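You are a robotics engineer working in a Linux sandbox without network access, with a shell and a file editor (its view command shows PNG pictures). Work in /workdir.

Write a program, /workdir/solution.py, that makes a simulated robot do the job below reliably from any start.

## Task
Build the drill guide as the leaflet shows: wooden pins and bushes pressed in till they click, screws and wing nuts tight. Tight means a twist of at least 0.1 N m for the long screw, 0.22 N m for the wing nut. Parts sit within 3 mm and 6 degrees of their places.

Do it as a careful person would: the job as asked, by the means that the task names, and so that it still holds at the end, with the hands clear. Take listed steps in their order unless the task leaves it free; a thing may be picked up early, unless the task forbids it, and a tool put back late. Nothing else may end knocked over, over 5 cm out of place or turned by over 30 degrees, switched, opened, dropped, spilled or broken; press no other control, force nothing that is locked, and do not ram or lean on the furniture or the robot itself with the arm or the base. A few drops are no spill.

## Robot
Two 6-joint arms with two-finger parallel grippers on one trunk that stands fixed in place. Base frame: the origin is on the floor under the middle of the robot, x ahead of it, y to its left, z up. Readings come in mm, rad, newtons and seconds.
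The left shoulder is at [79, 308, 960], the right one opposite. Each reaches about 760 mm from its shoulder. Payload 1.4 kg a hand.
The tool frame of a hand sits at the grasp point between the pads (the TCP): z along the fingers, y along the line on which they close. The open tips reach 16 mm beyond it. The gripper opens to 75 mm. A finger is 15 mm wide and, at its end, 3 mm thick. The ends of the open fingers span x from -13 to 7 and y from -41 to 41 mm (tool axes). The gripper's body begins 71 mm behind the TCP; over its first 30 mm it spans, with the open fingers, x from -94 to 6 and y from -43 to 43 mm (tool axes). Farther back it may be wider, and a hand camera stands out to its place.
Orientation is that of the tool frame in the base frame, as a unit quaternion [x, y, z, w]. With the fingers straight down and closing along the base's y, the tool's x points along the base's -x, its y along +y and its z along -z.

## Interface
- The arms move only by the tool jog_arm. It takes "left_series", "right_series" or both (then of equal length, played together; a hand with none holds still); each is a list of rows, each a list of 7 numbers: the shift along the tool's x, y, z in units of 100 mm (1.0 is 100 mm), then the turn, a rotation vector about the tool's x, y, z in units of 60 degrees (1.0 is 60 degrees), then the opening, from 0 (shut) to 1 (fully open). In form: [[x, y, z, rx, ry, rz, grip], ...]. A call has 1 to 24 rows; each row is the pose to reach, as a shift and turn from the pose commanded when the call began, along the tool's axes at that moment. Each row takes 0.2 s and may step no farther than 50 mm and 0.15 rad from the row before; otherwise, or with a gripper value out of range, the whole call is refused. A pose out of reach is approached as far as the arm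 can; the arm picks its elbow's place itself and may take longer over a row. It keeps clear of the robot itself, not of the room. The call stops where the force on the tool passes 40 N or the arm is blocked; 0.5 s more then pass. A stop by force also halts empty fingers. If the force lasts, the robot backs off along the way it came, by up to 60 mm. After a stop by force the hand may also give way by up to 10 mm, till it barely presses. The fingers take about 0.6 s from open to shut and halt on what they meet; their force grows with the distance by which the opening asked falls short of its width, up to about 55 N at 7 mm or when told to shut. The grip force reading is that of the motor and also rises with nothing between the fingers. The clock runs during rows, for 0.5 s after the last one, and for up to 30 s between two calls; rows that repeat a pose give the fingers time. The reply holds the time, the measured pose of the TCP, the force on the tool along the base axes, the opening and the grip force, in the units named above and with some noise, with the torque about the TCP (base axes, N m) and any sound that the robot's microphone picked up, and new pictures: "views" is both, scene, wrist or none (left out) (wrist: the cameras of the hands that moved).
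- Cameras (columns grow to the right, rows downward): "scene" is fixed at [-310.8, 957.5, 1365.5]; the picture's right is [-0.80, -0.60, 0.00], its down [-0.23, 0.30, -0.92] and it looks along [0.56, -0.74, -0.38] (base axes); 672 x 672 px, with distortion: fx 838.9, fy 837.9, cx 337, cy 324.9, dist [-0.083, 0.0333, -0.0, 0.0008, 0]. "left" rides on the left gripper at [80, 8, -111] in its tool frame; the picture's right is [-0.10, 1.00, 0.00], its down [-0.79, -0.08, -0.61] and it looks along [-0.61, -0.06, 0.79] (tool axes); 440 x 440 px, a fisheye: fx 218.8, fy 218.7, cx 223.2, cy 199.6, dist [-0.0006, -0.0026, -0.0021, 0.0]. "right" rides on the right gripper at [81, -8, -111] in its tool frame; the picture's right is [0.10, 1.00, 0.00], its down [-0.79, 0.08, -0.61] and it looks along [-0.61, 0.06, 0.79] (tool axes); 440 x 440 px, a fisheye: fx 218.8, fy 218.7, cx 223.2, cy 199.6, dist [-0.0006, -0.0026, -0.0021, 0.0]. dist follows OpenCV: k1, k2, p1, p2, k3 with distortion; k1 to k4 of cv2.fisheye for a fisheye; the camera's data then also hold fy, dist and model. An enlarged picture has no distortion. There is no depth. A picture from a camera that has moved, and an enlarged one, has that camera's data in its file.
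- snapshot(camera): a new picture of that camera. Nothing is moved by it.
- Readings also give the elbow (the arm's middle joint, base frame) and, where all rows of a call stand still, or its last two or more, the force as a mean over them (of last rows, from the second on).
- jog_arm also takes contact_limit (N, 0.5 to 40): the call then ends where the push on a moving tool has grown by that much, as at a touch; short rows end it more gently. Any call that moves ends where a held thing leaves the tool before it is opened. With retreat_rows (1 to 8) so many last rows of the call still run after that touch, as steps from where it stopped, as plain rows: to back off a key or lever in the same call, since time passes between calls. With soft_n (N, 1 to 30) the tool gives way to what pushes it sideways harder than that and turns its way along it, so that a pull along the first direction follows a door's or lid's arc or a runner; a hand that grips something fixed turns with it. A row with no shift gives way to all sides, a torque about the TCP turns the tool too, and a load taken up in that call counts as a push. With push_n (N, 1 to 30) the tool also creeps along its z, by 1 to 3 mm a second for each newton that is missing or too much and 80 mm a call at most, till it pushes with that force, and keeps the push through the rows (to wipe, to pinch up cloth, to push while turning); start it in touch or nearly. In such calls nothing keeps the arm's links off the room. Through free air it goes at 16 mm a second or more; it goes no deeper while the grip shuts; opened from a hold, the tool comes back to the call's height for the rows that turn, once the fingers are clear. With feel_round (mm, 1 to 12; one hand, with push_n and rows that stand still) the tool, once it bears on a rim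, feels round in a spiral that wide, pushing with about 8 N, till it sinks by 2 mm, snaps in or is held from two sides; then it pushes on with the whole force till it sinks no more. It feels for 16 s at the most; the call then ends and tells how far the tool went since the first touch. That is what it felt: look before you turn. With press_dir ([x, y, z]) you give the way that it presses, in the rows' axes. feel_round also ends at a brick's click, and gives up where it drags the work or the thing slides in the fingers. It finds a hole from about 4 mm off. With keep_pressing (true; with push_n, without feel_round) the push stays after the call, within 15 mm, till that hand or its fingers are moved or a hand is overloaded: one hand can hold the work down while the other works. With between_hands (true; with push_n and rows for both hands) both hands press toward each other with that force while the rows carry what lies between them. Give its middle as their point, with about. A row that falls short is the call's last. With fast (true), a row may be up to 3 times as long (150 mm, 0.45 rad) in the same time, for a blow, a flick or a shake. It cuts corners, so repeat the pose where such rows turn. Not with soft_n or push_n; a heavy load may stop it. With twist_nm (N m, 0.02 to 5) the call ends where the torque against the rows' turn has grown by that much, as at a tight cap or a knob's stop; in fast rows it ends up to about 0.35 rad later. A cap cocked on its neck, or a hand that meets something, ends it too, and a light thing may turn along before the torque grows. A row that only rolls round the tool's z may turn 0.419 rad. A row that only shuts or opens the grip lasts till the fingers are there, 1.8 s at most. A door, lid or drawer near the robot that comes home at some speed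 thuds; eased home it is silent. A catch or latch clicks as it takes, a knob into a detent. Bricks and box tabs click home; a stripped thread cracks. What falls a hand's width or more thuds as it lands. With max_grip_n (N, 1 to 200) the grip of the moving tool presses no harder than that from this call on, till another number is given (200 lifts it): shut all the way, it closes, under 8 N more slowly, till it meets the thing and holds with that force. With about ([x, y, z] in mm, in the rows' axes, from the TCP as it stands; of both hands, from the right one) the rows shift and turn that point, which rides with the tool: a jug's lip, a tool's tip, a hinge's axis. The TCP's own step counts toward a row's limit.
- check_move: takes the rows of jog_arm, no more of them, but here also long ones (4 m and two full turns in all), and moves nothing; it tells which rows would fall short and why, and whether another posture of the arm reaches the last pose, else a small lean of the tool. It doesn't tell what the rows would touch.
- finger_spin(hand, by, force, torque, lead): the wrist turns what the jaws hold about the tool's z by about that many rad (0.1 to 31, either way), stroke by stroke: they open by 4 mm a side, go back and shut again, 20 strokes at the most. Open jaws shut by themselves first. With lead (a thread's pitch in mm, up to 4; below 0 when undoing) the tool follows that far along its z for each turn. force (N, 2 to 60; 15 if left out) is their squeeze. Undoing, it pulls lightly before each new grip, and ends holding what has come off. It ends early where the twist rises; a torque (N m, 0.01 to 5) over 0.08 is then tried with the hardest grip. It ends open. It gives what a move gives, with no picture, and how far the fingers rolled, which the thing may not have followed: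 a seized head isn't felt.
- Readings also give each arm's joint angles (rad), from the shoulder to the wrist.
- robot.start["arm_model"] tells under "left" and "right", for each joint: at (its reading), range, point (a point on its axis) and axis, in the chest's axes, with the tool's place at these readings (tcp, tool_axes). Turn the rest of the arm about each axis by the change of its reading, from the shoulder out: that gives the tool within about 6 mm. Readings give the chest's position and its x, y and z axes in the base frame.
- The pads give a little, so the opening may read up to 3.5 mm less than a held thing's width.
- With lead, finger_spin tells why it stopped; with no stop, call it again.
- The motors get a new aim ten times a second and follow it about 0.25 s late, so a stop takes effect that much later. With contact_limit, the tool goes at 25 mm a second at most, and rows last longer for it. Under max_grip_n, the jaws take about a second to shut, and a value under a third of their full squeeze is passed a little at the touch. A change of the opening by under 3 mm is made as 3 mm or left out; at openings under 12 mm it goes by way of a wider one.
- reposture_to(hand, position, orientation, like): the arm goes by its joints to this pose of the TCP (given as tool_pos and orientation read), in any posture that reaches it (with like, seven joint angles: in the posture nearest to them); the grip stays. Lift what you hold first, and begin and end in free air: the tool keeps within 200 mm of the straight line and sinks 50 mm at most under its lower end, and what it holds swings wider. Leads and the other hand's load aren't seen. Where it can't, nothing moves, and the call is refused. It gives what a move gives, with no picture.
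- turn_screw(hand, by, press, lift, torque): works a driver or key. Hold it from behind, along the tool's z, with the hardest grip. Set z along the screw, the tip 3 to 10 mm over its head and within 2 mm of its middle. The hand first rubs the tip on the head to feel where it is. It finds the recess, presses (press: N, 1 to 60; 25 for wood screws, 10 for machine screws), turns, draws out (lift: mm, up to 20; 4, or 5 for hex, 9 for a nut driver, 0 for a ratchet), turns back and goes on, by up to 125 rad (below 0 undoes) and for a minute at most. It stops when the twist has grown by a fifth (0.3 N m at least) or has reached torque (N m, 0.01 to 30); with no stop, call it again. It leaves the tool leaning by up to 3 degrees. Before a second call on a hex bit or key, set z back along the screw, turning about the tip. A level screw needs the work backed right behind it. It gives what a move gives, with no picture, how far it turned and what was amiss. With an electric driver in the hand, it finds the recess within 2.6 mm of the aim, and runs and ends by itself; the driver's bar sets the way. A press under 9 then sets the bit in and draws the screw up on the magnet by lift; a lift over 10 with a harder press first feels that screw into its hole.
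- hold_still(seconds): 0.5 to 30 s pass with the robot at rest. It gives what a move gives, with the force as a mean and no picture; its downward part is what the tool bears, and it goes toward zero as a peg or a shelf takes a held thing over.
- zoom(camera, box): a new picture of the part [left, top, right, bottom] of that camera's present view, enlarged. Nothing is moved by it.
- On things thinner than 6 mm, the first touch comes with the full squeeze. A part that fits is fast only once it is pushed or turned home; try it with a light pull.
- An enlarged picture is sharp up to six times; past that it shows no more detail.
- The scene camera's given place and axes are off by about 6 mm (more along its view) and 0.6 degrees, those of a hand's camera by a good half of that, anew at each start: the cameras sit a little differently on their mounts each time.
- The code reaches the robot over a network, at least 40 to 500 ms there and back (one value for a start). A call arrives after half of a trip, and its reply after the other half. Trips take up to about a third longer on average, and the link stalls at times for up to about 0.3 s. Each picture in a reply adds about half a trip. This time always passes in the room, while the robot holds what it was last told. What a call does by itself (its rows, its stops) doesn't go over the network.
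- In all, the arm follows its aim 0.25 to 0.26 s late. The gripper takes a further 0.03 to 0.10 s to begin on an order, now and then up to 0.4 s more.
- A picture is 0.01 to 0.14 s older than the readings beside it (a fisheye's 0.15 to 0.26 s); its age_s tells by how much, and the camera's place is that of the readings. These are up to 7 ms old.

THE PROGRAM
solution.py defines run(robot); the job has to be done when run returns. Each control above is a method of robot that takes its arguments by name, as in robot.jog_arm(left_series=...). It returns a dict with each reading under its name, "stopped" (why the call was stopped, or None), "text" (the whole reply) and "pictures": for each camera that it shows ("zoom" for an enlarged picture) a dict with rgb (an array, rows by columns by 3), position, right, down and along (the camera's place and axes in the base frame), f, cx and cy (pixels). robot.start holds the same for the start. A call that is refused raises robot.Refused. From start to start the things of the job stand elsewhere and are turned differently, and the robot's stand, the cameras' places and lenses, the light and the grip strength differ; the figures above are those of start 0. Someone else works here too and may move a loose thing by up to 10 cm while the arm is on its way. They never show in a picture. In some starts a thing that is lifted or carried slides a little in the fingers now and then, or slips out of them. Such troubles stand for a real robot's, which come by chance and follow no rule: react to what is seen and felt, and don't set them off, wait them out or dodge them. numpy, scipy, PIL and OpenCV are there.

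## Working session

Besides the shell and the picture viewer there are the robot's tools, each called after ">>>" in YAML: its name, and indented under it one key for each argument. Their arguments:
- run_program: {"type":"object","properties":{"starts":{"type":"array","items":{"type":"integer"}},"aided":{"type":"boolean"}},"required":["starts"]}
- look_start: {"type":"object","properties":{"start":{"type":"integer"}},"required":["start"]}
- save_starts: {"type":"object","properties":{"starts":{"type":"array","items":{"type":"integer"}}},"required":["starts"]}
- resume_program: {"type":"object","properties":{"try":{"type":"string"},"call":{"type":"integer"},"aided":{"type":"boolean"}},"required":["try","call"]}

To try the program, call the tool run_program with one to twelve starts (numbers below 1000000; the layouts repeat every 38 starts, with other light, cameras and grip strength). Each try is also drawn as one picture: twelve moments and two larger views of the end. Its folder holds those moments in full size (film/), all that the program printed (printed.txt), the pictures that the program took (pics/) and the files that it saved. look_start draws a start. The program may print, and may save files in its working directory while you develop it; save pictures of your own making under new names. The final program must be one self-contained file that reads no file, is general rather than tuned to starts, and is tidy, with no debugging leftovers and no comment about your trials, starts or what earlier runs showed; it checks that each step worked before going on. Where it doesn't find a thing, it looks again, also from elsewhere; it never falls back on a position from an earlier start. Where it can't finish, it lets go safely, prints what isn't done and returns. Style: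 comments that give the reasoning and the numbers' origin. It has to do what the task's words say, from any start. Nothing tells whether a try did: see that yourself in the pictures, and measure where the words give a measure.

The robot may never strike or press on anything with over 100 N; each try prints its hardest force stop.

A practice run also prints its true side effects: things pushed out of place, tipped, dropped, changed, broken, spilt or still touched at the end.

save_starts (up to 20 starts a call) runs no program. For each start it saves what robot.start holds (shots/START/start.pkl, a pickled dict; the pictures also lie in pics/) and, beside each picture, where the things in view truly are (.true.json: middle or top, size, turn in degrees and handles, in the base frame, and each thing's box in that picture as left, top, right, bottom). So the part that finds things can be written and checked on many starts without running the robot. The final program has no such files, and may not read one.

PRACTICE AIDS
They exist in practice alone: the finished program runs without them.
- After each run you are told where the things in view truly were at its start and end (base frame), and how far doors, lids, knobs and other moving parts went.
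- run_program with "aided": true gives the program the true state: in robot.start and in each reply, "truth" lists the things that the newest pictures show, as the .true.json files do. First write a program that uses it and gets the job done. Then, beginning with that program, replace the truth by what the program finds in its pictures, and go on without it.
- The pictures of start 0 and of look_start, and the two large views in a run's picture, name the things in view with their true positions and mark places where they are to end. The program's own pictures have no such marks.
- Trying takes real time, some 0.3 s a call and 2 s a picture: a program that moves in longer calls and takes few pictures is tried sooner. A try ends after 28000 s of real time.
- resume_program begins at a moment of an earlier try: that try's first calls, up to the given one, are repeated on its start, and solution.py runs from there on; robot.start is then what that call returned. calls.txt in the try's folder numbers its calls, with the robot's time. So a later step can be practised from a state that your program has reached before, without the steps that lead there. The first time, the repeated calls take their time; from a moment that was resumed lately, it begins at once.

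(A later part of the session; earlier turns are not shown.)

View /tmp/m.png

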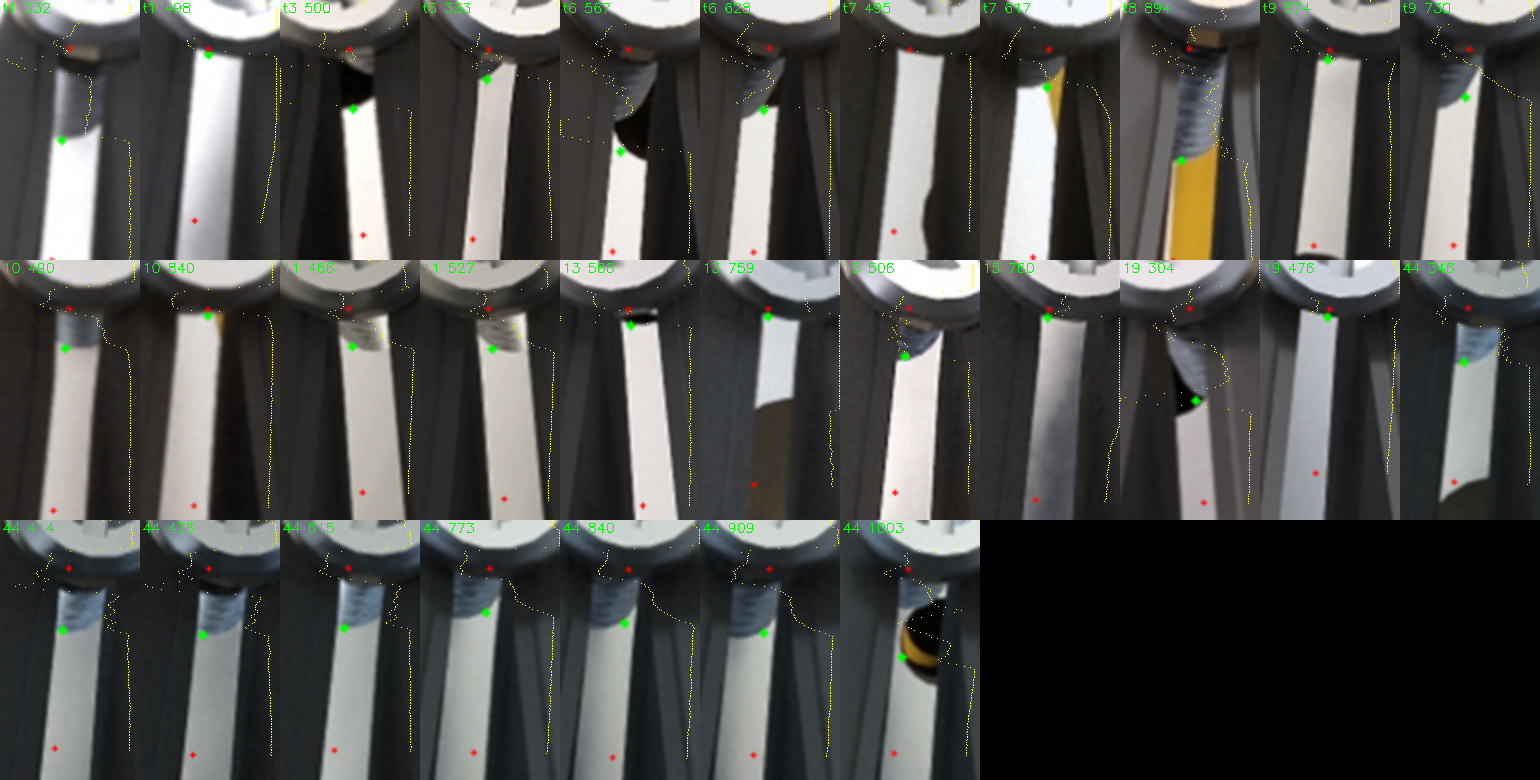

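```bash
cd /workdir; wc -l src/*; cat src/75_seating.py
```

```text
   199 src/10_geometry.py
    70 src/20_bench.py
   298 src/30_arm.py
   200 src/40_views.py
   155 src/45_fit.py
   222 src/50_cell.py
   215 src/55_survey.py
   205 src/60_parts.py
   203 src/65_grasps.py
   179 src/70_handling.py
   320 src/75_seating.py
   124 src/78_turning.py
   177 src/80_staging.py
   140 src/85_board.py
   114 src/88_search.py
   120 src/90_job.py
  2941 total
# ======================================================================================
# Setting a part into its seat
# ======================================================================================

class Seat:
    """Where a part belongs, in the board's frame.

    travel: how far it goes down after it has met the rim of its hole, or the top of its peg.
    caught: from that depth on it cannot tip out any more. early: how much sooner than at the
    bottom the hand may let go.
    """

    def __init__(self, kind, position, travel, caught, early, push=6):
        self.kind, self.local, self.travel, self.caught, self.early = kind, pose(position), travel, caught, early
        self.push, self.entered, self.depth = push, 3.5 if kind in SLABS else 1.3, travel - early + 2

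    def mouth(self, cell):
        """The middle of the hole's rim, or of the peg's top."""
        return place(cell.board.pose @ self.local, self.travel * Z)

    def poses(self, cell):
        """All poses in which the part is right."""
        T = cell.board.pose @ self.local
        return T @ SPINS if self.kind in ROUND or self.kind == "wing nut" else np.array(flips(self.kind, T))

    def places(self, cell, thing):
        return Places(cell, thing, self.poses(cell), early=self.early,
                      measure=turning_strain if self.kind == "wing nut" else fine_strain)


# The leaflet's steps 2 to 10, in its order.
SEATS = ([Seat("pin", (40, y, 9), 12, 5, 2, 14) for y in (48, -48)]
         + [Seat("fence", (40, 0, 21), 32, 8, 1, 8), Seat("plate", (30, 0, 41), 12, 5, 1, 9)]
         + [Seat("screw", (40, y, 15), 38, 8, 24) for y in (80, -80)]
         + [Seat("red bush" if i % 2 else "blue bush", (17, 96 - 32 * i, 42), 11, 5, 0) for i in range(7)]
         + [Seat("stop block", (-0.4, y, 21), 29, 14, 1) for y in (155, -155)]
         + [Seat("washer", (0, y, 41), 9, 3, 4.5) for y in (155, -155)]
         + [Seat("wing nut", (0, y, 43), 7, 1.5, 3) for y in (155, -155)]
         + [Seat("index pin", (41, 0, 42), 11, 4, 2)])
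ON_PLATE = ("screw", "blue bush", "red bush", "index pin")


def fit_work(cell, seat, views, reach):
    """Fits what a seat is part of; the whole work is moved with it. Returns how well the pictures bear that out.

    Only what is fast and rigid with the seat is fitted; all else just hides things.
    Its height is left as it is: the arm knows that better than a picture's scale tells it.
    """
    board, arm, point = cell.board, views[0].arm, seat.mouth(cell)
    rigid = ("plate", *ON_PLATE) if seat.kind in ON_PLATE else ("board", "pin", "fence", "washer")
    members = [thing for thing in cell.things if thing.kind in rigid and (thing.fast or thing is board)]
    solid = Solid.joined([(thing.solid, inverse(board.pose) @ thing.pose) for thing in members])
    solid.middle = place(inverse(board.pose), point)
    if arm.held:
        arm.held.pose = views[0].tool @ arm.hold
    cover = [(thing.solid, thing.pose) for thing in cell.things if thing not in members
             and np.linalg.norm(thing.middle - point) < thing.solid.radius + 90]
    T = search(solid, [board.pose], views, view_grid(views[-1], point, reach, reach / 8, 0), cover, most=200)[0]
    T, support = fit(solid, T, views, freedom((3 * X, 3 * Y), (0.012 * Z,)), max(reach / 4, 0.8), cover)
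    note("work", seat.kind, (views[-1], solid, T), support, place(T, solid.middle) - point, np.degrees(heading(T[:3, 0])))
    if support > SURE_SLAB:
        cell.move(board, T)
    return support


def sight_work(cell, seat, views, reach=7.0):
    """Updates the work's pose from pictures of a seat. Where they leave doubt, a wide picture decides."""
    before = seat.mouth(cell)
    if fit_work(cell, seat, views, reach) < 0.7:
        views = [views[0].arm.snapshot(), views[-1]]
        seek_work(cell, views[:1])
        if fit_work(cell, seat, views, 5) < SURE_SLAB:
            raise Lost(cell.board, "does not show where it was seen")
    if np.linalg.norm(seat.mouth(cell) - before) > 18:
        raise Trouble("the board has moved")


def tip_offset(arm, view):
    """How far the tip of a held screw is from where its head makes it seem to be.

    Seen nearly end on, the head does not show a tilt of some degrees. But unless the head hides
    it, the tip's end stands out against the plate in the gap between the fingers.
    """
    T, closing = view.tool @ arm.hold, view.tool[:3, 1]
    tip, outward = place(T, 0.8 * Z), unit(np.cross(closing, Z))
    outward *= np.sign(outward @ view.pose[:3, 1])
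    gripped = place(T, Z * place(inverse(arm.hold), 14 * Z)[2])
    line = gripped + np.outer(np.arange(0, 16, 0.1), outward)
    pixels = np.array([view.pixels(line + side * closing) for side in np.arange(-1.2, 1.3, 0.2)])
    brightness = map_coordinates(np.log(view.rgb.mean(2) + 10), pixels.T[::-1], order=1).T
    strip = 2 + np.convolve(brightness[:, -60:].mean(1), np.ones(5), "valid").argmax()
    profile, points = brightness[strip - 2:strip + 3].mean(0), view.on_plane(pixels[strip], tip[2])
    # The tip is 6 mm thick; the strip passes beside its middle.
    offsets = (points - tip) @ outward - np.sqrt(np.maximum(3 ** 2 - ((points - tip) @ closing) ** 2, 4))
    first = screened(place(inverse(T), points), place(inverse(T), view.eye), arm.held.solid.pieces[1:]).nonzero()[0].max(initial=0)
    steps = [i for i in range(first + 6, len(profile) - 4) if offsets[i] < 6.5 and profile[i + 3] - profile[i - 3] > 0.13]
    global DBG; DBG = profile, first, offsets, pixels[strip], steps  # DEV
    return outward * (offsets[steps[-1] - 2] if steps else min(offsets[first], 0))


class Setting:
    """A held part on its way into its seat, where it is to lie in the pose `target`."""

    SPOTS = grid(4, 0.4)

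    def __init__(self, cell, arm, seat, target):
        self.cell, self.arm, self.seat, self.thing = cell, arm, seat, arm.held
        self.board = cell.board
        self.local = inverse(self.board.pose) @ target
        self.touch = 2.2 + WEIGHTS.get(seat.kind, 0)  # N
        self.felt = np.zeros(3)  # by so much a touch has shown the pictures to be off
        self.tried = np.zeros((0, 3))  # where, beside the hole as it is seen, the part has come down
        self.support = 0.0  # with which the part last showed in the fingers
        self.lead = 0.5 * unit((target[:3, 3] - arm.base()) * (1, 1, 0))  # how far from its aim it lands

    def entry(self):
        """The part's pose where it meets the rim of its hole, or the top of its peg."""
        return shifted(self.board.pose @ self.local, self.seat.travel * Z)

    def mouth(self):
        """The tool's pose for that."""
        return shifted(self.entry() @ inverse(self.arm.hold), self.felt)

    def likeliest_spot(self):
        """The hole is within some 1.5 mm of where it is seen, and mostly takes a part that lands within 1 mm."""
        def near(points):
            return np.exp(-0.5 * ((self.SPOTS[:, None] - points) ** 2).sum(-1))

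        belief = np.exp(-0.5 * (self.SPOTS ** 2).sum(1) / 1.5 ** 2) * (1 - 0.8 * near(self.tried)).prod(1)
        return self.SPOTS[(near(self.SPOTS) @ belief).argmax()]

    def picture(self):
        return self.arm.close_up(place(self.arm.pose() @ self.arm.hold, self.thing.solid.corners), 16)

    def first_look(self, offset):
        self.cell.travel(self.arm, shifted(self.mouth(), offset))
        views = [self.arm.snapshot()] + ([] if self.thing.kind in SLABS else [self.picture()])
        self.support = look_in_hand(self.arm, views[-1])
        sight_work(self.cell, self.seat, views)

    def feel_level(self):
        """Sets the part down beside its seat, to learn where along the camera's ray it is held.

        One camera cannot tell a part that is lower from one that is nearer; a touch can.
        """
        arm, obstacles = self.arm, self.cell.obstacles()
        # Only across the ray is the part's place sure enough for it to miss the hole.
        across = unit(np.cross((self.entry() - self.mouth() @ arm.eye())[:3, 3], Z))
        aside = max(6 * across, -6 * across, key=lambda v: obstacles.around(arm, shifted(self.mouth(), v), arm.width()))
        self.first_look(14 * Z + aside)
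        beside = shifted(self.mouth(), aside)
        arm.follow(arm.line(shifted(beside, 6 * Z), 6))
        arm.trim(shifted(beside, 6 * Z), 1.5, 5)
        depth = lower(arm, beside, 10, self.touch)
        ray = (beside @ arm.hold - beside @ arm.eye())[:3, 3]
        note("felt", depth, arm.bearing() - arm.free)
        if depth < -7:
            raise Lost(self.thing, "touches sooner than it could as it was taken")
        self.felt = self.felt - ray / ray[2] * depth

    def try_mouth(self, spot):
        """Comes down on the seat from just above. Returns where it lands, and how deep it goes at a light touch.

        Returns no place where the last touch has shifted the part in the fingers.
        """
        arm = self.arm
        if self.thing.kind in SLABS:
            # A slab would hide the pins, so it is looked at on their near side.
            self.first_look(12 * Z - 42 * self.board.pose[:3, 0])
            arm.follow(arm.line(shifted(self.mouth(), 8 * Z), 8))
        else:
            arm.follow([shifted(arm.pose(), 4 * Z), shifted(self.mouth(), 4 * Z)])
            view = self.picture()
            if look_in_hand(arm, view, afresh=False) < 0.65 * self.support:
                return None, 0
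            sight_work(self.cell, self.seat, [view], 3.5)
        aim = shifted(self.mouth(), spot - self.lead)
        arm.trim(shifted(aim, 4 * Z), 0.7, 5, 3)
        depth = lower(arm, aim, self.seat.depth, self.touch)
        landed = (arm.pose() - self.mouth())[:3, 3] * (1, 1, 0)
        note("hop", (arm.pose() - self.mouth())[:3, 3], depth, spot, self.lead)
        self.tried = np.vstack([self.tried, landed])
        self.lead = np.clip(self.lead + 0.6 * (landed - spot), -2.5, 2.5)
        return shifted(self.mouth(), landed), depth

    def catch_thread(self):
        """Turns a nut on the stud's end under a light push, then tries it with a light pull."""
        arm, start, obstacles = self.arm, self.arm.pose(), self.cell.obstacles()
        stroke = [swung(start, (start @ arm.hold)[:3, 3], -Z * np.radians(STEP * i)) for i in range(24)]
        stroke[1:] = itertools.takewhile(lambda T: arm.slack(T) > 0.05 and obstacles.around(arm, T, 40) > 0, stroke[1:])
        arm.send([arm.aim_for(T, push=3) for T in stroke], twist_nm=0.4)
        end = arm.pose()
        arm.follow([shifted(end, height * Z) for height in (3, 6, 9)])  # 9 mm pull with about 3 N
        note("caught", len(stroke), (end - start)[:3, 3], (arm.pose() - end)[:3, 3], arm.bearing() - arm.free, (self.picture(),))
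        if arm.pose()[2, 3] < end[2, 3] + 4:
            arm.follow([end])
            return True
        arm.follow([shifted(T, 9 * Z) for T in stroke[::-1]])
        return False

    def pass_fence(self, hole):
        """A stop block has only 1 mm to spare beside the fence. From its top it is lifted, drawn back and turned a little."""
        arm = self.arm
        for yaw in np.radians((0, 2, -2, 4, -4)):
            goal = shifted(swung(hole, (hole @ arm.hold)[:3, 3], yaw * Z), -2 * self.board.pose[:3, 0])
            arm.follow([shifted(goal, -4 * Z)])
            depth = lower(arm, goal, self.seat.caught + 2, self.touch + 1, touching=True)
            note("fence", yaw, depth, (arm.pose() - self.mouth())[:3, 3])
            if depth > self.seat.caught:
                break
        return shifted(arm.pose(), depth * Z), depth

    def set_in(self):
        """Returns whether the part has gone in so far that it cannot tip out.

        The arm is too soft to slide a part to its hole (it sticks, then jumps), so each try
        comes from above.
        """
        if self.thing.kind not in SLABS:
            self.feel_level()
        for attempt in range(6):
            hole, depth = self.try_mouth(self.likeliest_spot() if attempt else np.zeros(3))
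            if hole is None:
                break
            if self.thing.kind == "wing nut":
                if self.catch_thread():
                    return True
                continue
            if self.thing.kind == "stop block" and 6 < depth < self.seat.caught:
                hole, depth = self.pass_fence(hole)
            if depth > self.seat.entered:
                depth = lower(self.arm, hole, self.seat.depth, self.seat.push, touching=True)
                note("pushed", (self.arm.pose() - self.mouth())[:3, 3], depth, (self.picture(),))
            if self.seat.entered < depth < self.seat.caught:
                self.arm.wiggle(5, 9)
                depth = lower(self.arm, hole, self.seat.depth, self.seat.push, touching=True)
                note("wiggled", (self.arm.pose() - self.mouth())[:3, 3], depth, (self.picture(),))
            if depth > self.seat.caught:
                return True
        self.arm.rise(12)
        return False


def reach_for(cell, point, tip, opening, *without, onward=0 * Z):
    """The arm, and its pose, that most easily puts a point of the tool on a point of the bench and moves on from there."""
    obstacles, best = cell.obstacles(*without), (np.inf, None, None)
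    axes = [hand_axes(yaw, lean) for yaw in range(-120, 121, 15) for lean in range(-15, 61, 5)]
    tools = np.array([pose(point - R @ tip, R) for R in axes])
    for arm in cell.arms:
        costs = (strain(arm, tools) + strain(arm, pose(onward) @ tools)) / 2
        for i in np.argsort(costs)[:60]:
            if costs[i] < best[0]:
                best = min(best, (costs[i] + cramp(obstacles, arm, tools[i], opening), arm, tools[i]), key=lambda b: b[0])
    if best[1] is None:
        raise NoWay(f"no hand gets at the place {point.round()}")
    return best[1:]


def measure(cell, arm, thing):
    """Updates the pose of a part in its seat. Returns how high (mm) it stands, or None where it does not show."""
    board, seat, solid = cell.board, thing.seat, thing.solid
    local = inverse(board.pose) @ nearest_alike(thing.kind, board.pose @ seat.local, thing.pose)
    view = arm.snapshot() if thing.kind in SLABS else arm.close_up(place(board.pose @ local, solid.corners), 16)
    sight_work(cell, seat, [view])
    home, cover = board.pose @ local, neighbours(cell, thing, thing.middle)
    guesses = [home @ flat_pose(0, 0, 0, yaw) for yaw in np.radians(np.arange(-90, 90, 7.5) if thing.kind == "wing nut" else [0])]
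    T = search(solid, guesses, [view], np.outer(np.arange(-2, seat.travel + 1, 0.4), Z), cover, most=200)[0]
    free = freedom((3 * Z, 0.3 * X, 0.3 * Y), (0.02 * X, 0.02 * Y, 0.05 * Z))
    T, support = fit(solid, T, [view], free, 1, cover, pivot=seat.mouth(cell))
    if support < SURE_SLAB and thing.kind in ("screw", "stop block"):  # these may be stuck askew or beside their place
        guesses = [shifted(home, height * Z) for height in np.arange(6, seat.travel, 3)]
        guesses = search(solid, guesses, [view], grid(10, 0.8), cover, most=200)
        fits = [fit(solid, guess, [view], freedom(2 * np.eye(3), 0.05 * np.eye(3)), 1.5, cover) for guess in guesses]
        T, support = max([(T, support + 0.1)] + fits, key=lambda result: result[1])
        support -= 0.1
    note("high", thing.kind, (view, solid, T), support, (T - home)[:3, 3])
    if support < 0.42:
        return None
    thing.pose = T
    return (T - home)[2, 3]


def height_of(cell, arm, thing):
    height = measure(cell, arm, thing)
    if height is None:
        raise Trouble(f"the {thing.kind} does not show in its seat")
    return height


def press(cell, thing, force):
    """Presses on a part's top with the fingertips, till it clicks or bears `force`. Returns its height then."""
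    # The tips stand either side of a bush's bore and of a stud.
    opening, tip = {"blue bush": 9, "red bush": 9, "stop block": 14, "washer": 14}.get(thing.kind, 0), TIP

    def top():
        return place(thing.pose, thing.solid.high[2] * Z)

    arm, T = reach_for(cell, top(), tip, opening, thing)
    cell.travel(arm, shifted(T, 12 * Z), 24)
    height_of(cell, arm, thing)
    arm.grip(opening)
    T = shifted(T, top() - place(T, tip))
    arm.follow(arm.line(shifted(T, 3 * Z), 4))
    arm.trim(shifted(T, 3 * Z), 1.0, 5)
    lower(arm, T, 8, 2.2)
    arm.heard = ""
    for _ in range(16):
        load = arm.bearing() - arm.free
        note("push", (arm.pose() - T)[:3, 3], load)
        # The robot stops a push at 40 N, but a quarter of a second late: a last quick step gets past that.
        step = force + 1.5 - load if load > 28 else min(4, force + 1.5 - load)
        if "snap" in arm.heard or load > force or arm.nudge(push=step, rows=2, wait=0):
            break
    note("pressed", (arm.close_up([top(), top() - 20 * Z], 16),))
    arm.follow([blend(arm.pose(), shifted(T, 12 * Z), share) for share in (0.3, 0.6, 1)])
    arm.grip(24)
    thing.clicked = "snap" in arm.heard
    return height_of(cell, arm, thing)
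```

```bash
cd /workdir; cat src/30_arm.py; cat /tmp/tip4.py
```

```text
# ======================================================================================
# The arms
# ======================================================================================

# Joint ranges and link lengths are those of robot.start["arm_model"], written for the six
# joints that move: base yaw, shoulder, elbow, wrist pitch, wrist yaw, roll.
JOINT_LOW = np.array([-2.5, -1.536, -1.536, -1.536, -1.536, -2.059])
JOINT_HIGH = np.array([2.5, 2.059, 1.483, 1.536, 1.536, 2.059])
JOINT_AXES = np.array([Z, Y, Y, Y, Z, X])
LINKS = np.array([(20, 0, 0), (0, 0, 264), (245, 0, 60), (74, 0, 0), (0, 0, 0), (166.3, 0, -44)], float)
TOOL_AXES = np.array([[0, 0, 1.0], [0, 1, 0], [-1, 0, 0]])
STIFFNESS = np.array([72, 72, 72, 9, 8, 10.0])  # N m per rad, from pressing on the mat
FLEX = 0.25  # mm per N: by so much the readings go on down when the tool is held up
LINK_MASSES = np.array([0, 1.4, 1.0, 0.45, 0.4, 0.7])  # kg, rough: they only shape the sag


def chain(q):
    """The frame of each link at its joint, and last the tool's pose, from the arm's foot."""
    frames, R, p = [], np.eye(3), np.zeros(3)
    for angle, axis, link in zip(q, JOINT_AXES, LINKS):
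        R = R @ turn(axis * angle)
        frames.append(pose(p, R))
        p = p + R @ link
    return frames + [pose(p, R @ TOOL_AXES)]


def joints_for(T):
    """Joint angles for a tool pose (or a stack of them), elbow up. Out of reach, the arm is stretched."""
    wrist = T[..., :3, 3] - 166.3 * T[..., :3, 2] - 44 * T[..., :3, 0]
    yaw = np.arctan2(wrist[..., 1], wrist[..., 0])
    cos, sin = np.cos(yaw)[..., None], np.sin(yaw)[..., None]
    outward, sideways = cos * T[..., 0, :3] + sin * T[..., 1, :3], cos * T[..., 1, :3] - sin * T[..., 0, :3]
    side, roll = np.arcsin(np.clip(sideways[..., 2], -1, 1)), np.arctan2(sideways[..., 0], sideways[..., 1])
    pitch = np.arctan2(-T[..., 2, 2], outward[..., 2])
    out, up = np.hypot(wrist[..., 0], wrist[..., 1]) - 20 - 74 * np.cos(pitch), wrist[..., 2] + 74 * np.sin(pitch)
    upper, fore = 264, np.hypot(245, 60)
    bend = np.arccos(np.clip((out ** 2 + up ** 2 - upper ** 2 - fore ** 2) / (2 * upper * fore), -1, 1))
    shoulder = np.arctan2(out, up) - np.arctan2(fore * np.sin(bend), upper + fore * np.cos(bend))
    elbow = bend - np.arctan2(245, 60)
    return np.stack([yaw, shoulder, elbow, pitch - shoulder - elbow, side, roll], -1)


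def weight_torques(q):
    """What the arm's own weight puts on each joint, N m."""
    frames = chain(q)
    origins = np.array([frame[:3, 3] for frame in frames]) / 1000
    weights = np.outer(LINK_MASSES, -9.81 * Z)
    moments = np.cross((origins[:-1] + origins[1:]) / 2, weights)
    about_joints = np.cumsum(moments[::-1], 0)[::-1] - np.cross(origins[:-1], np.cumsum(weights[::-1], 0)[::-1])
    return np.array([frame[:3, :3] @ axis @ m for frame, axis, m in zip(frames, JOINT_AXES, about_joints)])


def levers(q):
    """How far (m) the fingertips move for one rad of each joint."""
    frames = chain(q)
    tip = place(frames[-1], 12 * Z)
    return np.array([np.cross(frame[:3, :3] @ axis, tip - frame[:3, 3]) for frame, axis in zip(frames, JOINT_AXES)]) / 1000


USUAL_TORQUES = weight_torques([0, 0.7, -0.2, 0.9, 0, 0])  # at work over the mat


def off_shelf(x, z):
    """The distance from the shelf that the arms stand on: it ends 90 mm ahead of their feet and 90 mm under them."""
    return np.hypot(np.maximum(x - 90, 0), np.maximum(z + 90, 0))


def finger_pieces(opening):
    """The two fingers as convex pieces in the tool's frame: a blunt tip, a wedge and a long heel.

    The tips end at 16 mm, but are felt to touch about 1 mm sooner.
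    """
    sections = [(17, -5, 3), (-11, -30, 7.5), (-35, -54, 17), (-48, -96, 22), (-71, -96, 28)]  # z, back edge, thickness
    return [np.vstack([block((back, 6.5), side * (opening / 2 + np.array([0, thick])), (z,))
                       for z, back, thick in piece])
            for side in (-1, 1) for piece in (sections[:2], sections[1:3], sections[2:])]


HAND_PIECES = [block((-96, 8), (-45, 45), (-88, -66)), block((-74, -14), (-30, 30), (-205, -88))]
CAMERA_PIECES = [np.array([(x, y, z) for x, z in ((82, -137), (99, -124), (87, -106), (70, -119)) for y in (-22, 22)], float),
                 block((-14, 72), (-14, 14), (-128, -116))]

# An arm's errors: its foot's place (3), joint zeros (6), sag per N m (6), the camera's seat
# (3 + 3) and the foot's tilt (2). The spreads follow the figures given for the robot.
ERROR_SPREAD = np.r_[150, 150, 3, [0.02] * 6, 1e-5, 0.0015, 0.0015, 0.008, 0.008, 1e-5,
                     [3.5] * 3, [0.007] * 3, [0.012] * 2]


class Arm:
    """One arm. Its methods take and give true poses in the bench's frame."""

    def __init__(self, robot, name, latest):
        self.robot, self.name, self.latest = robot, name, latest
        self.side = 1 if name == "left" else -1
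        self.foot = np.array([60.0, 300.0 * self.side, 960.0])
        self.errors = np.zeros(len(ERROR_SPREAD))
        self.lens = {key: value for key, value in robot.start["pictures"][name].items() if key != "rgb"}
        self.mount = inverse(self.read_pose()) @ shifted(camera_pose(self.lens), -self.foot)
        self.mat_colour = np.zeros(3)  # as this hand's camera renders it
        self.opening, self.aim = 75.0, self.read_pose()
        self.held, self.hold = None, None  # what the fingers hold, and its pose in the tool's frame
        self.span, self.taken_from = 0.0, None  # the opening with which it was taken, and how it lay
        self.free = 0.0  # the upward force that is read with nothing borne
        self.heard = ""  # the sounds that came with this arm's moves
        self.barred = []  # poses that it has failed to get to in the present step

    # ---- between readings and truth

    def read(self, what):
        return self.latest[f"{self.name}_{what}"]

    def read_pose(self):
        axes = Rotation.from_quat(self.read("orientation")).as_matrix()
        return pose(np.array(self.read("tool_pos")) - self.foot, axes)

    def base(self):
        return self.foot + self.errors[:3]

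    def stand(self, errors):
        return pose(self.foot + errors[:3], turn((*errors[21:23], 0)))

    def flange(self, q, torques, errors):
        return self.stand(errors) @ chain(q + errors[3:9] + errors[9:15] * torques)[-1]

    def seat(self, errors):
        return pose(errors[15:18], turn(errors[18:21]))

    def true_pose(self, reading):
        q = joints_for(reading)
        return self.flange(q, weight_torques(q), self.errors)

    def joints(self, T):
        """The joint readings at which the tool truly is at T."""
        q = joints_for(inverse(self.stand(self.errors)) @ T) - self.errors[3:9]
        return q - self.errors[9:15] * weight_torques(q)

    def pose(self):
        return self.true_pose(self.read_pose())

    def eye(self):
        """The camera's true pose in the tool's frame."""
        return self.mount @ self.seat(self.errors)

    def width(self):
        return self.read("gripper_width")

    def slack(self, T):
        """How far (rad) the joints stay from their limits and from a straight elbow at T.

        The wrist also has to keep off the robot's shelf and the other arm at rest; 150 mm count as 1 rad.
        """
        q = joints_for(inverse(self.stand(self.errors)) @ T)
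        read = q - self.errors[3:9] - self.errors[9:15] * USUAL_TORQUES
        straight = np.minimum(q[..., 2], read[..., 2]) + np.arctan2(245, 60) - 0.25
        x, y, z = np.moveaxis(T[..., :3, 3] - 166.3 * T[..., :3, 2] - 44 * T[..., :3, 0] - self.base(), -1, 0)
        room = np.minimum(off_shelf(x, z), np.hypot(np.maximum(x - 311, 0), np.maximum(self.side * (y - 35) + 590, 0)))
        return np.min([np.minimum(read - JOINT_LOW, JOINT_HIGH - read).min(-1), straight, (room - 50) / 150], 0)

    def is_barred(self, T):
        return any(distance < 40 and angle < 0.2 for distance, angle in (gap(T, other) for other in self.barred))

    def off_body(self, T):
        """The room (mm) that is left at T between the hand and the robot's own shelf and feet.

        check_move shows that it keeps the camera's middle 40 mm from them, and the hand, with the
        fingers wide open, 20 mm. The camera keeps 50 mm higher still, or the shelf would block its view.
        """
        x, y, z = place(self.aim_for(T), np.vstack([self.mount[:3, 3], HAND_PIECES[0], *finger_pieces(75)])).T
        z[0] -= 50
        room = np.minimum(off_shelf(x, z), np.hypot(x, y) - 50)
        return min(room[0] - 40, room[1:].min() - 20)

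    # ---- moving

    def call(self, control, **arguments):
        reply = getattr(self.robot, control)(**arguments)
        self.latest.update(reply)
        self.heard += f"{reply.get('heard') or ''} "
        if reply.get("heard"):  # DEV
            note("HEARD", reply["heard"])  # DEV
        if self.held and self.opening == 0 and abs(self.width() - self.span) > 2.5:
            self.span = self.width()
            self.anchor()
            raise Lost(self.held, "has slipped in the fingers" if self.span > 1.5 else "has slipped out of the fingers")
        return reply

    def jog(self, rows, **options):
        return self.call("jog_arm", **{f"{self.name}_series": rows}, **options)

    def send(self, aims, **options):
        """Runs through aims, given as the poses that would be read. Returns why it stopped early, if it did."""
        path = [self.aim]
        for aim in aims:
            distance, angle = gap(path[-1], aim)
            count = int(np.ceil(max(distance / 48, angle / 0.146) / (3 if options.get("fast") else 1)))
            path += [blend(path[-1], aim, i / count) for i in range(1, count)] + [aim]
        for first in range(1, len(path), 24):
            steps = inverse(self.aim) @ path[first:first + 24]
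            reply = self.jog([[*(T[:3, 3] / 100).tolist(), *(turn_vector(T) / np.radians(60)).tolist(),
                               self.opening / 75] for T in steps], **options)
            if reply["stopped"] or "out of reach" in reply["text"]:
                self.anchor()
                return reply["stopped"] or "a pose was out of reach"
            self.aim = path[first + len(steps) - 1]
        return None

    def anchor(self):
        """Makes the present pose the commanded one, where that is no longer known."""
        self.call("reposture_to", hand=self.name, position=self.read("tool_pos"),
                  orientation=self.read("orientation"), like=self.read("joint angles"))
        self.aim = self.read_pose()

    def aim_for(self, T, push=0.0):
        """What to aim at for the tool to be at T and to push down there (N)."""
        q = self.joints(T)
        return chain(q - levers(q) @ Z * push / STIFFNESS)[-1]

    def line(self, goal, step=20.0, swing=0.12):
        start = self.pose()
        distance, angle = gap(start, goal)
        count = int(np.ceil(max(distance / step, angle / swing, 1)))
        return [blend(start, goal, (i + 1) / count) for i in range(count)]

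    def follow(self, poses, wait=2, **options):
        """Runs through poses, bearing what is held. The rows of waiting let the arm come to rest."""
        weight = WEIGHTS.get(self.held.kind, 0) if self.held else 0
        aims = [self.aim_for(T, -weight) for T in poses]
        return self.send(aims + aims[-1:] * wait, **options)

    def aim_moved(self, shift, push=0.0):
        """The aim moved on by a shift (mm) and by more downward push (N).

        Sideways shifts go mostly to the soft wrist joints: the friction of shoulder and elbow
        would swallow them, and in touch they then change the downward push least.
        """
        arms = levers(joints_for(self.read_pose()))
        yields = arms / STIFFNESS[:, None]
        force = np.linalg.solve(arms.T @ yields, np.multiply(shift, (1, 1, 0)) / 1000) - push * Z
        return chain(joints_for(shifted(self.aim, Z * shift[2])) + yields @ force)[-1]

    def nudge(self, shift=(0, 0, 0), push=0.0, rows=1, wait=2):
        goal = self.aim_moved(shift, push)
        return self.send([blend(self.aim, goal, min((i + 1) / rows, 1)) for i in range(rows + wait)])

    def wiggle(self, *radii):
        """Circles the aim round its place. In touch that is a sideways force of 1 N for 4 mm."""
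        return self.send([self.aim_moved(point) for radius in radii for point in circle(radius, 0, count=6)] + [self.aim] * 2)

    def trim(self, goal, across=0.6, up=1.5, tries=5):
        """Takes out the few mm by which friction and sag leave the tool off a pose."""
        for _ in range(tries):
            miss = goal[:3, 3] - self.pose()[:3, 3]
            off = np.array([np.hypot(*miss[:2]) > across] * 2 + [abs(miss[2]) > up])
            if not off.any() or self.nudge(np.clip(miss * off * 0.9, -6, 6)):
                break

    def rise(self, height):
        """Straight up, slowly, as the fingers or the part may still be between things. Friction swallows the first 5 mm."""
        steps = [shifted(self.pose(), Z * dz) for dz in np.arange(height + 5, 1, -4.0)[::-1]]
        self.follow([T for T in steps if self.slack(T) > 0] or [self.pose()])

    def relax(self):
        """Takes the push off, so that the arm does not spring when it lets go, but stays in touch."""
        load = self.bearing() - self.free
        if load > 2:
            rest, rows = shifted(self.read_pose(), Z * FLEX * (load - 1)), int(load / 4) + 2
            self.send([blend(self.aim, rest, min((i + 1) / rows, 1)) for i in range(rows + 1)])

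    def bearing(self):
        """The upward force on the tool. It is good to about 1 N; the sideways ones are not."""
        return self.read("contact_force")[2]

    def twist(self):
        """The torque (N m) of the roll joint. Its lag behind the aim tells that better than the reading."""
        return STIFFNESS[5] * turn_vector(inverse(self.read_pose()) @ self.aim)[2]

    def grip(self, opening, **options):
        """Moves the fingers alone and returns the opening that they reach."""
        self.opening = float(np.clip(opening, 0, 75))
        self.jog([[0.0] * 6 + [self.opening / 75]] * 3, **options)
        return self.width()

    # ---- looking

    def snapshot(self):
        return View(self, self.robot.snapshot(camera=self.name)["pictures"][self.name])

    def close_up(self, points, margin=6.0):
        """An enlarged picture that holds the given points, with a margin in mm."""
        local = place(inverse(self.pose() @ self.eye()), np.atleast_2d(points))
        pixels = project(self.lens, local)
        half = np.ptp(pixels, axis=0).max() / 2 + margin * self.lens["f"] / np.linalg.norm(local, axis=1).min()
        half = np.clip(half, 37, 150)  # a box of 74 px is the sixfold enlargement
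        centre = np.clip((pixels.min(0) + pixels.max(0)) / 2, half, 439 - half)
        box = np.r_[centre - half, centre + half].tolist()
        return View(self, self.robot.zoom(camera=self.name, box=box)["pictures"]["zoom"])


import sys,re,pickle; sys.path.insert(0,'/workdir/dev')
from ex import *
main.note=lambda *a:None
ims=[]
for run in sys.argv[1:]:
    cell,out=noted_views(run,r'\[(\d+)\] in hand screw')
    for m,load,after in out:
        a=[x for x in after if ' push ' not in x]
        k=[i for i,x in enumerate(a[:4]) if ' felt ' in x]
        if not k: continue
        res=''
        for x in a[k[0]+1:]:
            if ' felt ' in x or 'TROUBLE' in x: break
            h=re.search(r' hop \[(.*?)\] (-?[\d.]+)',x)
            if h: res+=' !'+h[1] if float(h[2])>1.3 else '.'
        v=load(); arm=v.arm
        if v.opening>5: continue
        arm.held=Thing('screw',np.eye(4)); best=None
        for h in (26,20):
            arm.hold=inverse(v.tool)@pose(place(v.tool,(2,0,13))-h*Z)
            try: s=look_in_hand(arm,v)
            except Trouble: s=0
            if best is None or s>best[0]+0.03: best=(s,arm.hold)
        arm.hold=best[1]; T=v.tool@arm.hold
        # undo the fit's slide along the ray, as the touch does
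        off=tip_offset(arm,v); profile,first,offsets,px,steps=main.DBG
        print(run[-2:],m[1],'%.2f'%best[0],'lean %.0f'%lean_of(v.tool),'tilt %.1f'%tilt_of(T),'offset',off,'hidden below %.1f'%offsets[first],len(steps),res)
        im=v.rgb.copy(); c=px[first]
        if steps: cv2.circle(im,tuple(px[steps[-1]-2].astype(int).tolist()),2,(0,255,0),-1)
        cv2.circle(im,tuple(c.astype(int).tolist()),1,(255,0,0),-1); cv2.circle(im,tuple(px[-1].astype(int).tolist()),1,(255,0,0),-1)
        crop=cv2.resize(cv2.getRectSubPix(im,(70,130),(float(c[0]),float(c[1])+40)),None,fx=2,fy=2); cv2.putText(crop,f"{run[-2:]} {m[1]}",(2,12),0,0.45,(0,255,0),1)
        for i in range(len(px)): cv2.circle(crop,(int(np.clip(130+60*(profile[i]-profile[-30]),0,139)),int(2*(px[i,1]-c[1]+25))),0,(255,255,0),-1)
        ims.append(crop)
while len(ims)%11: ims.append(ims[0]*0)
cv2.imwrite('/tmp/m.png',np.vstack([np.hstack(ims[i:i+11]) for i in range(0,len(ims),11)])[...,::-1])
```

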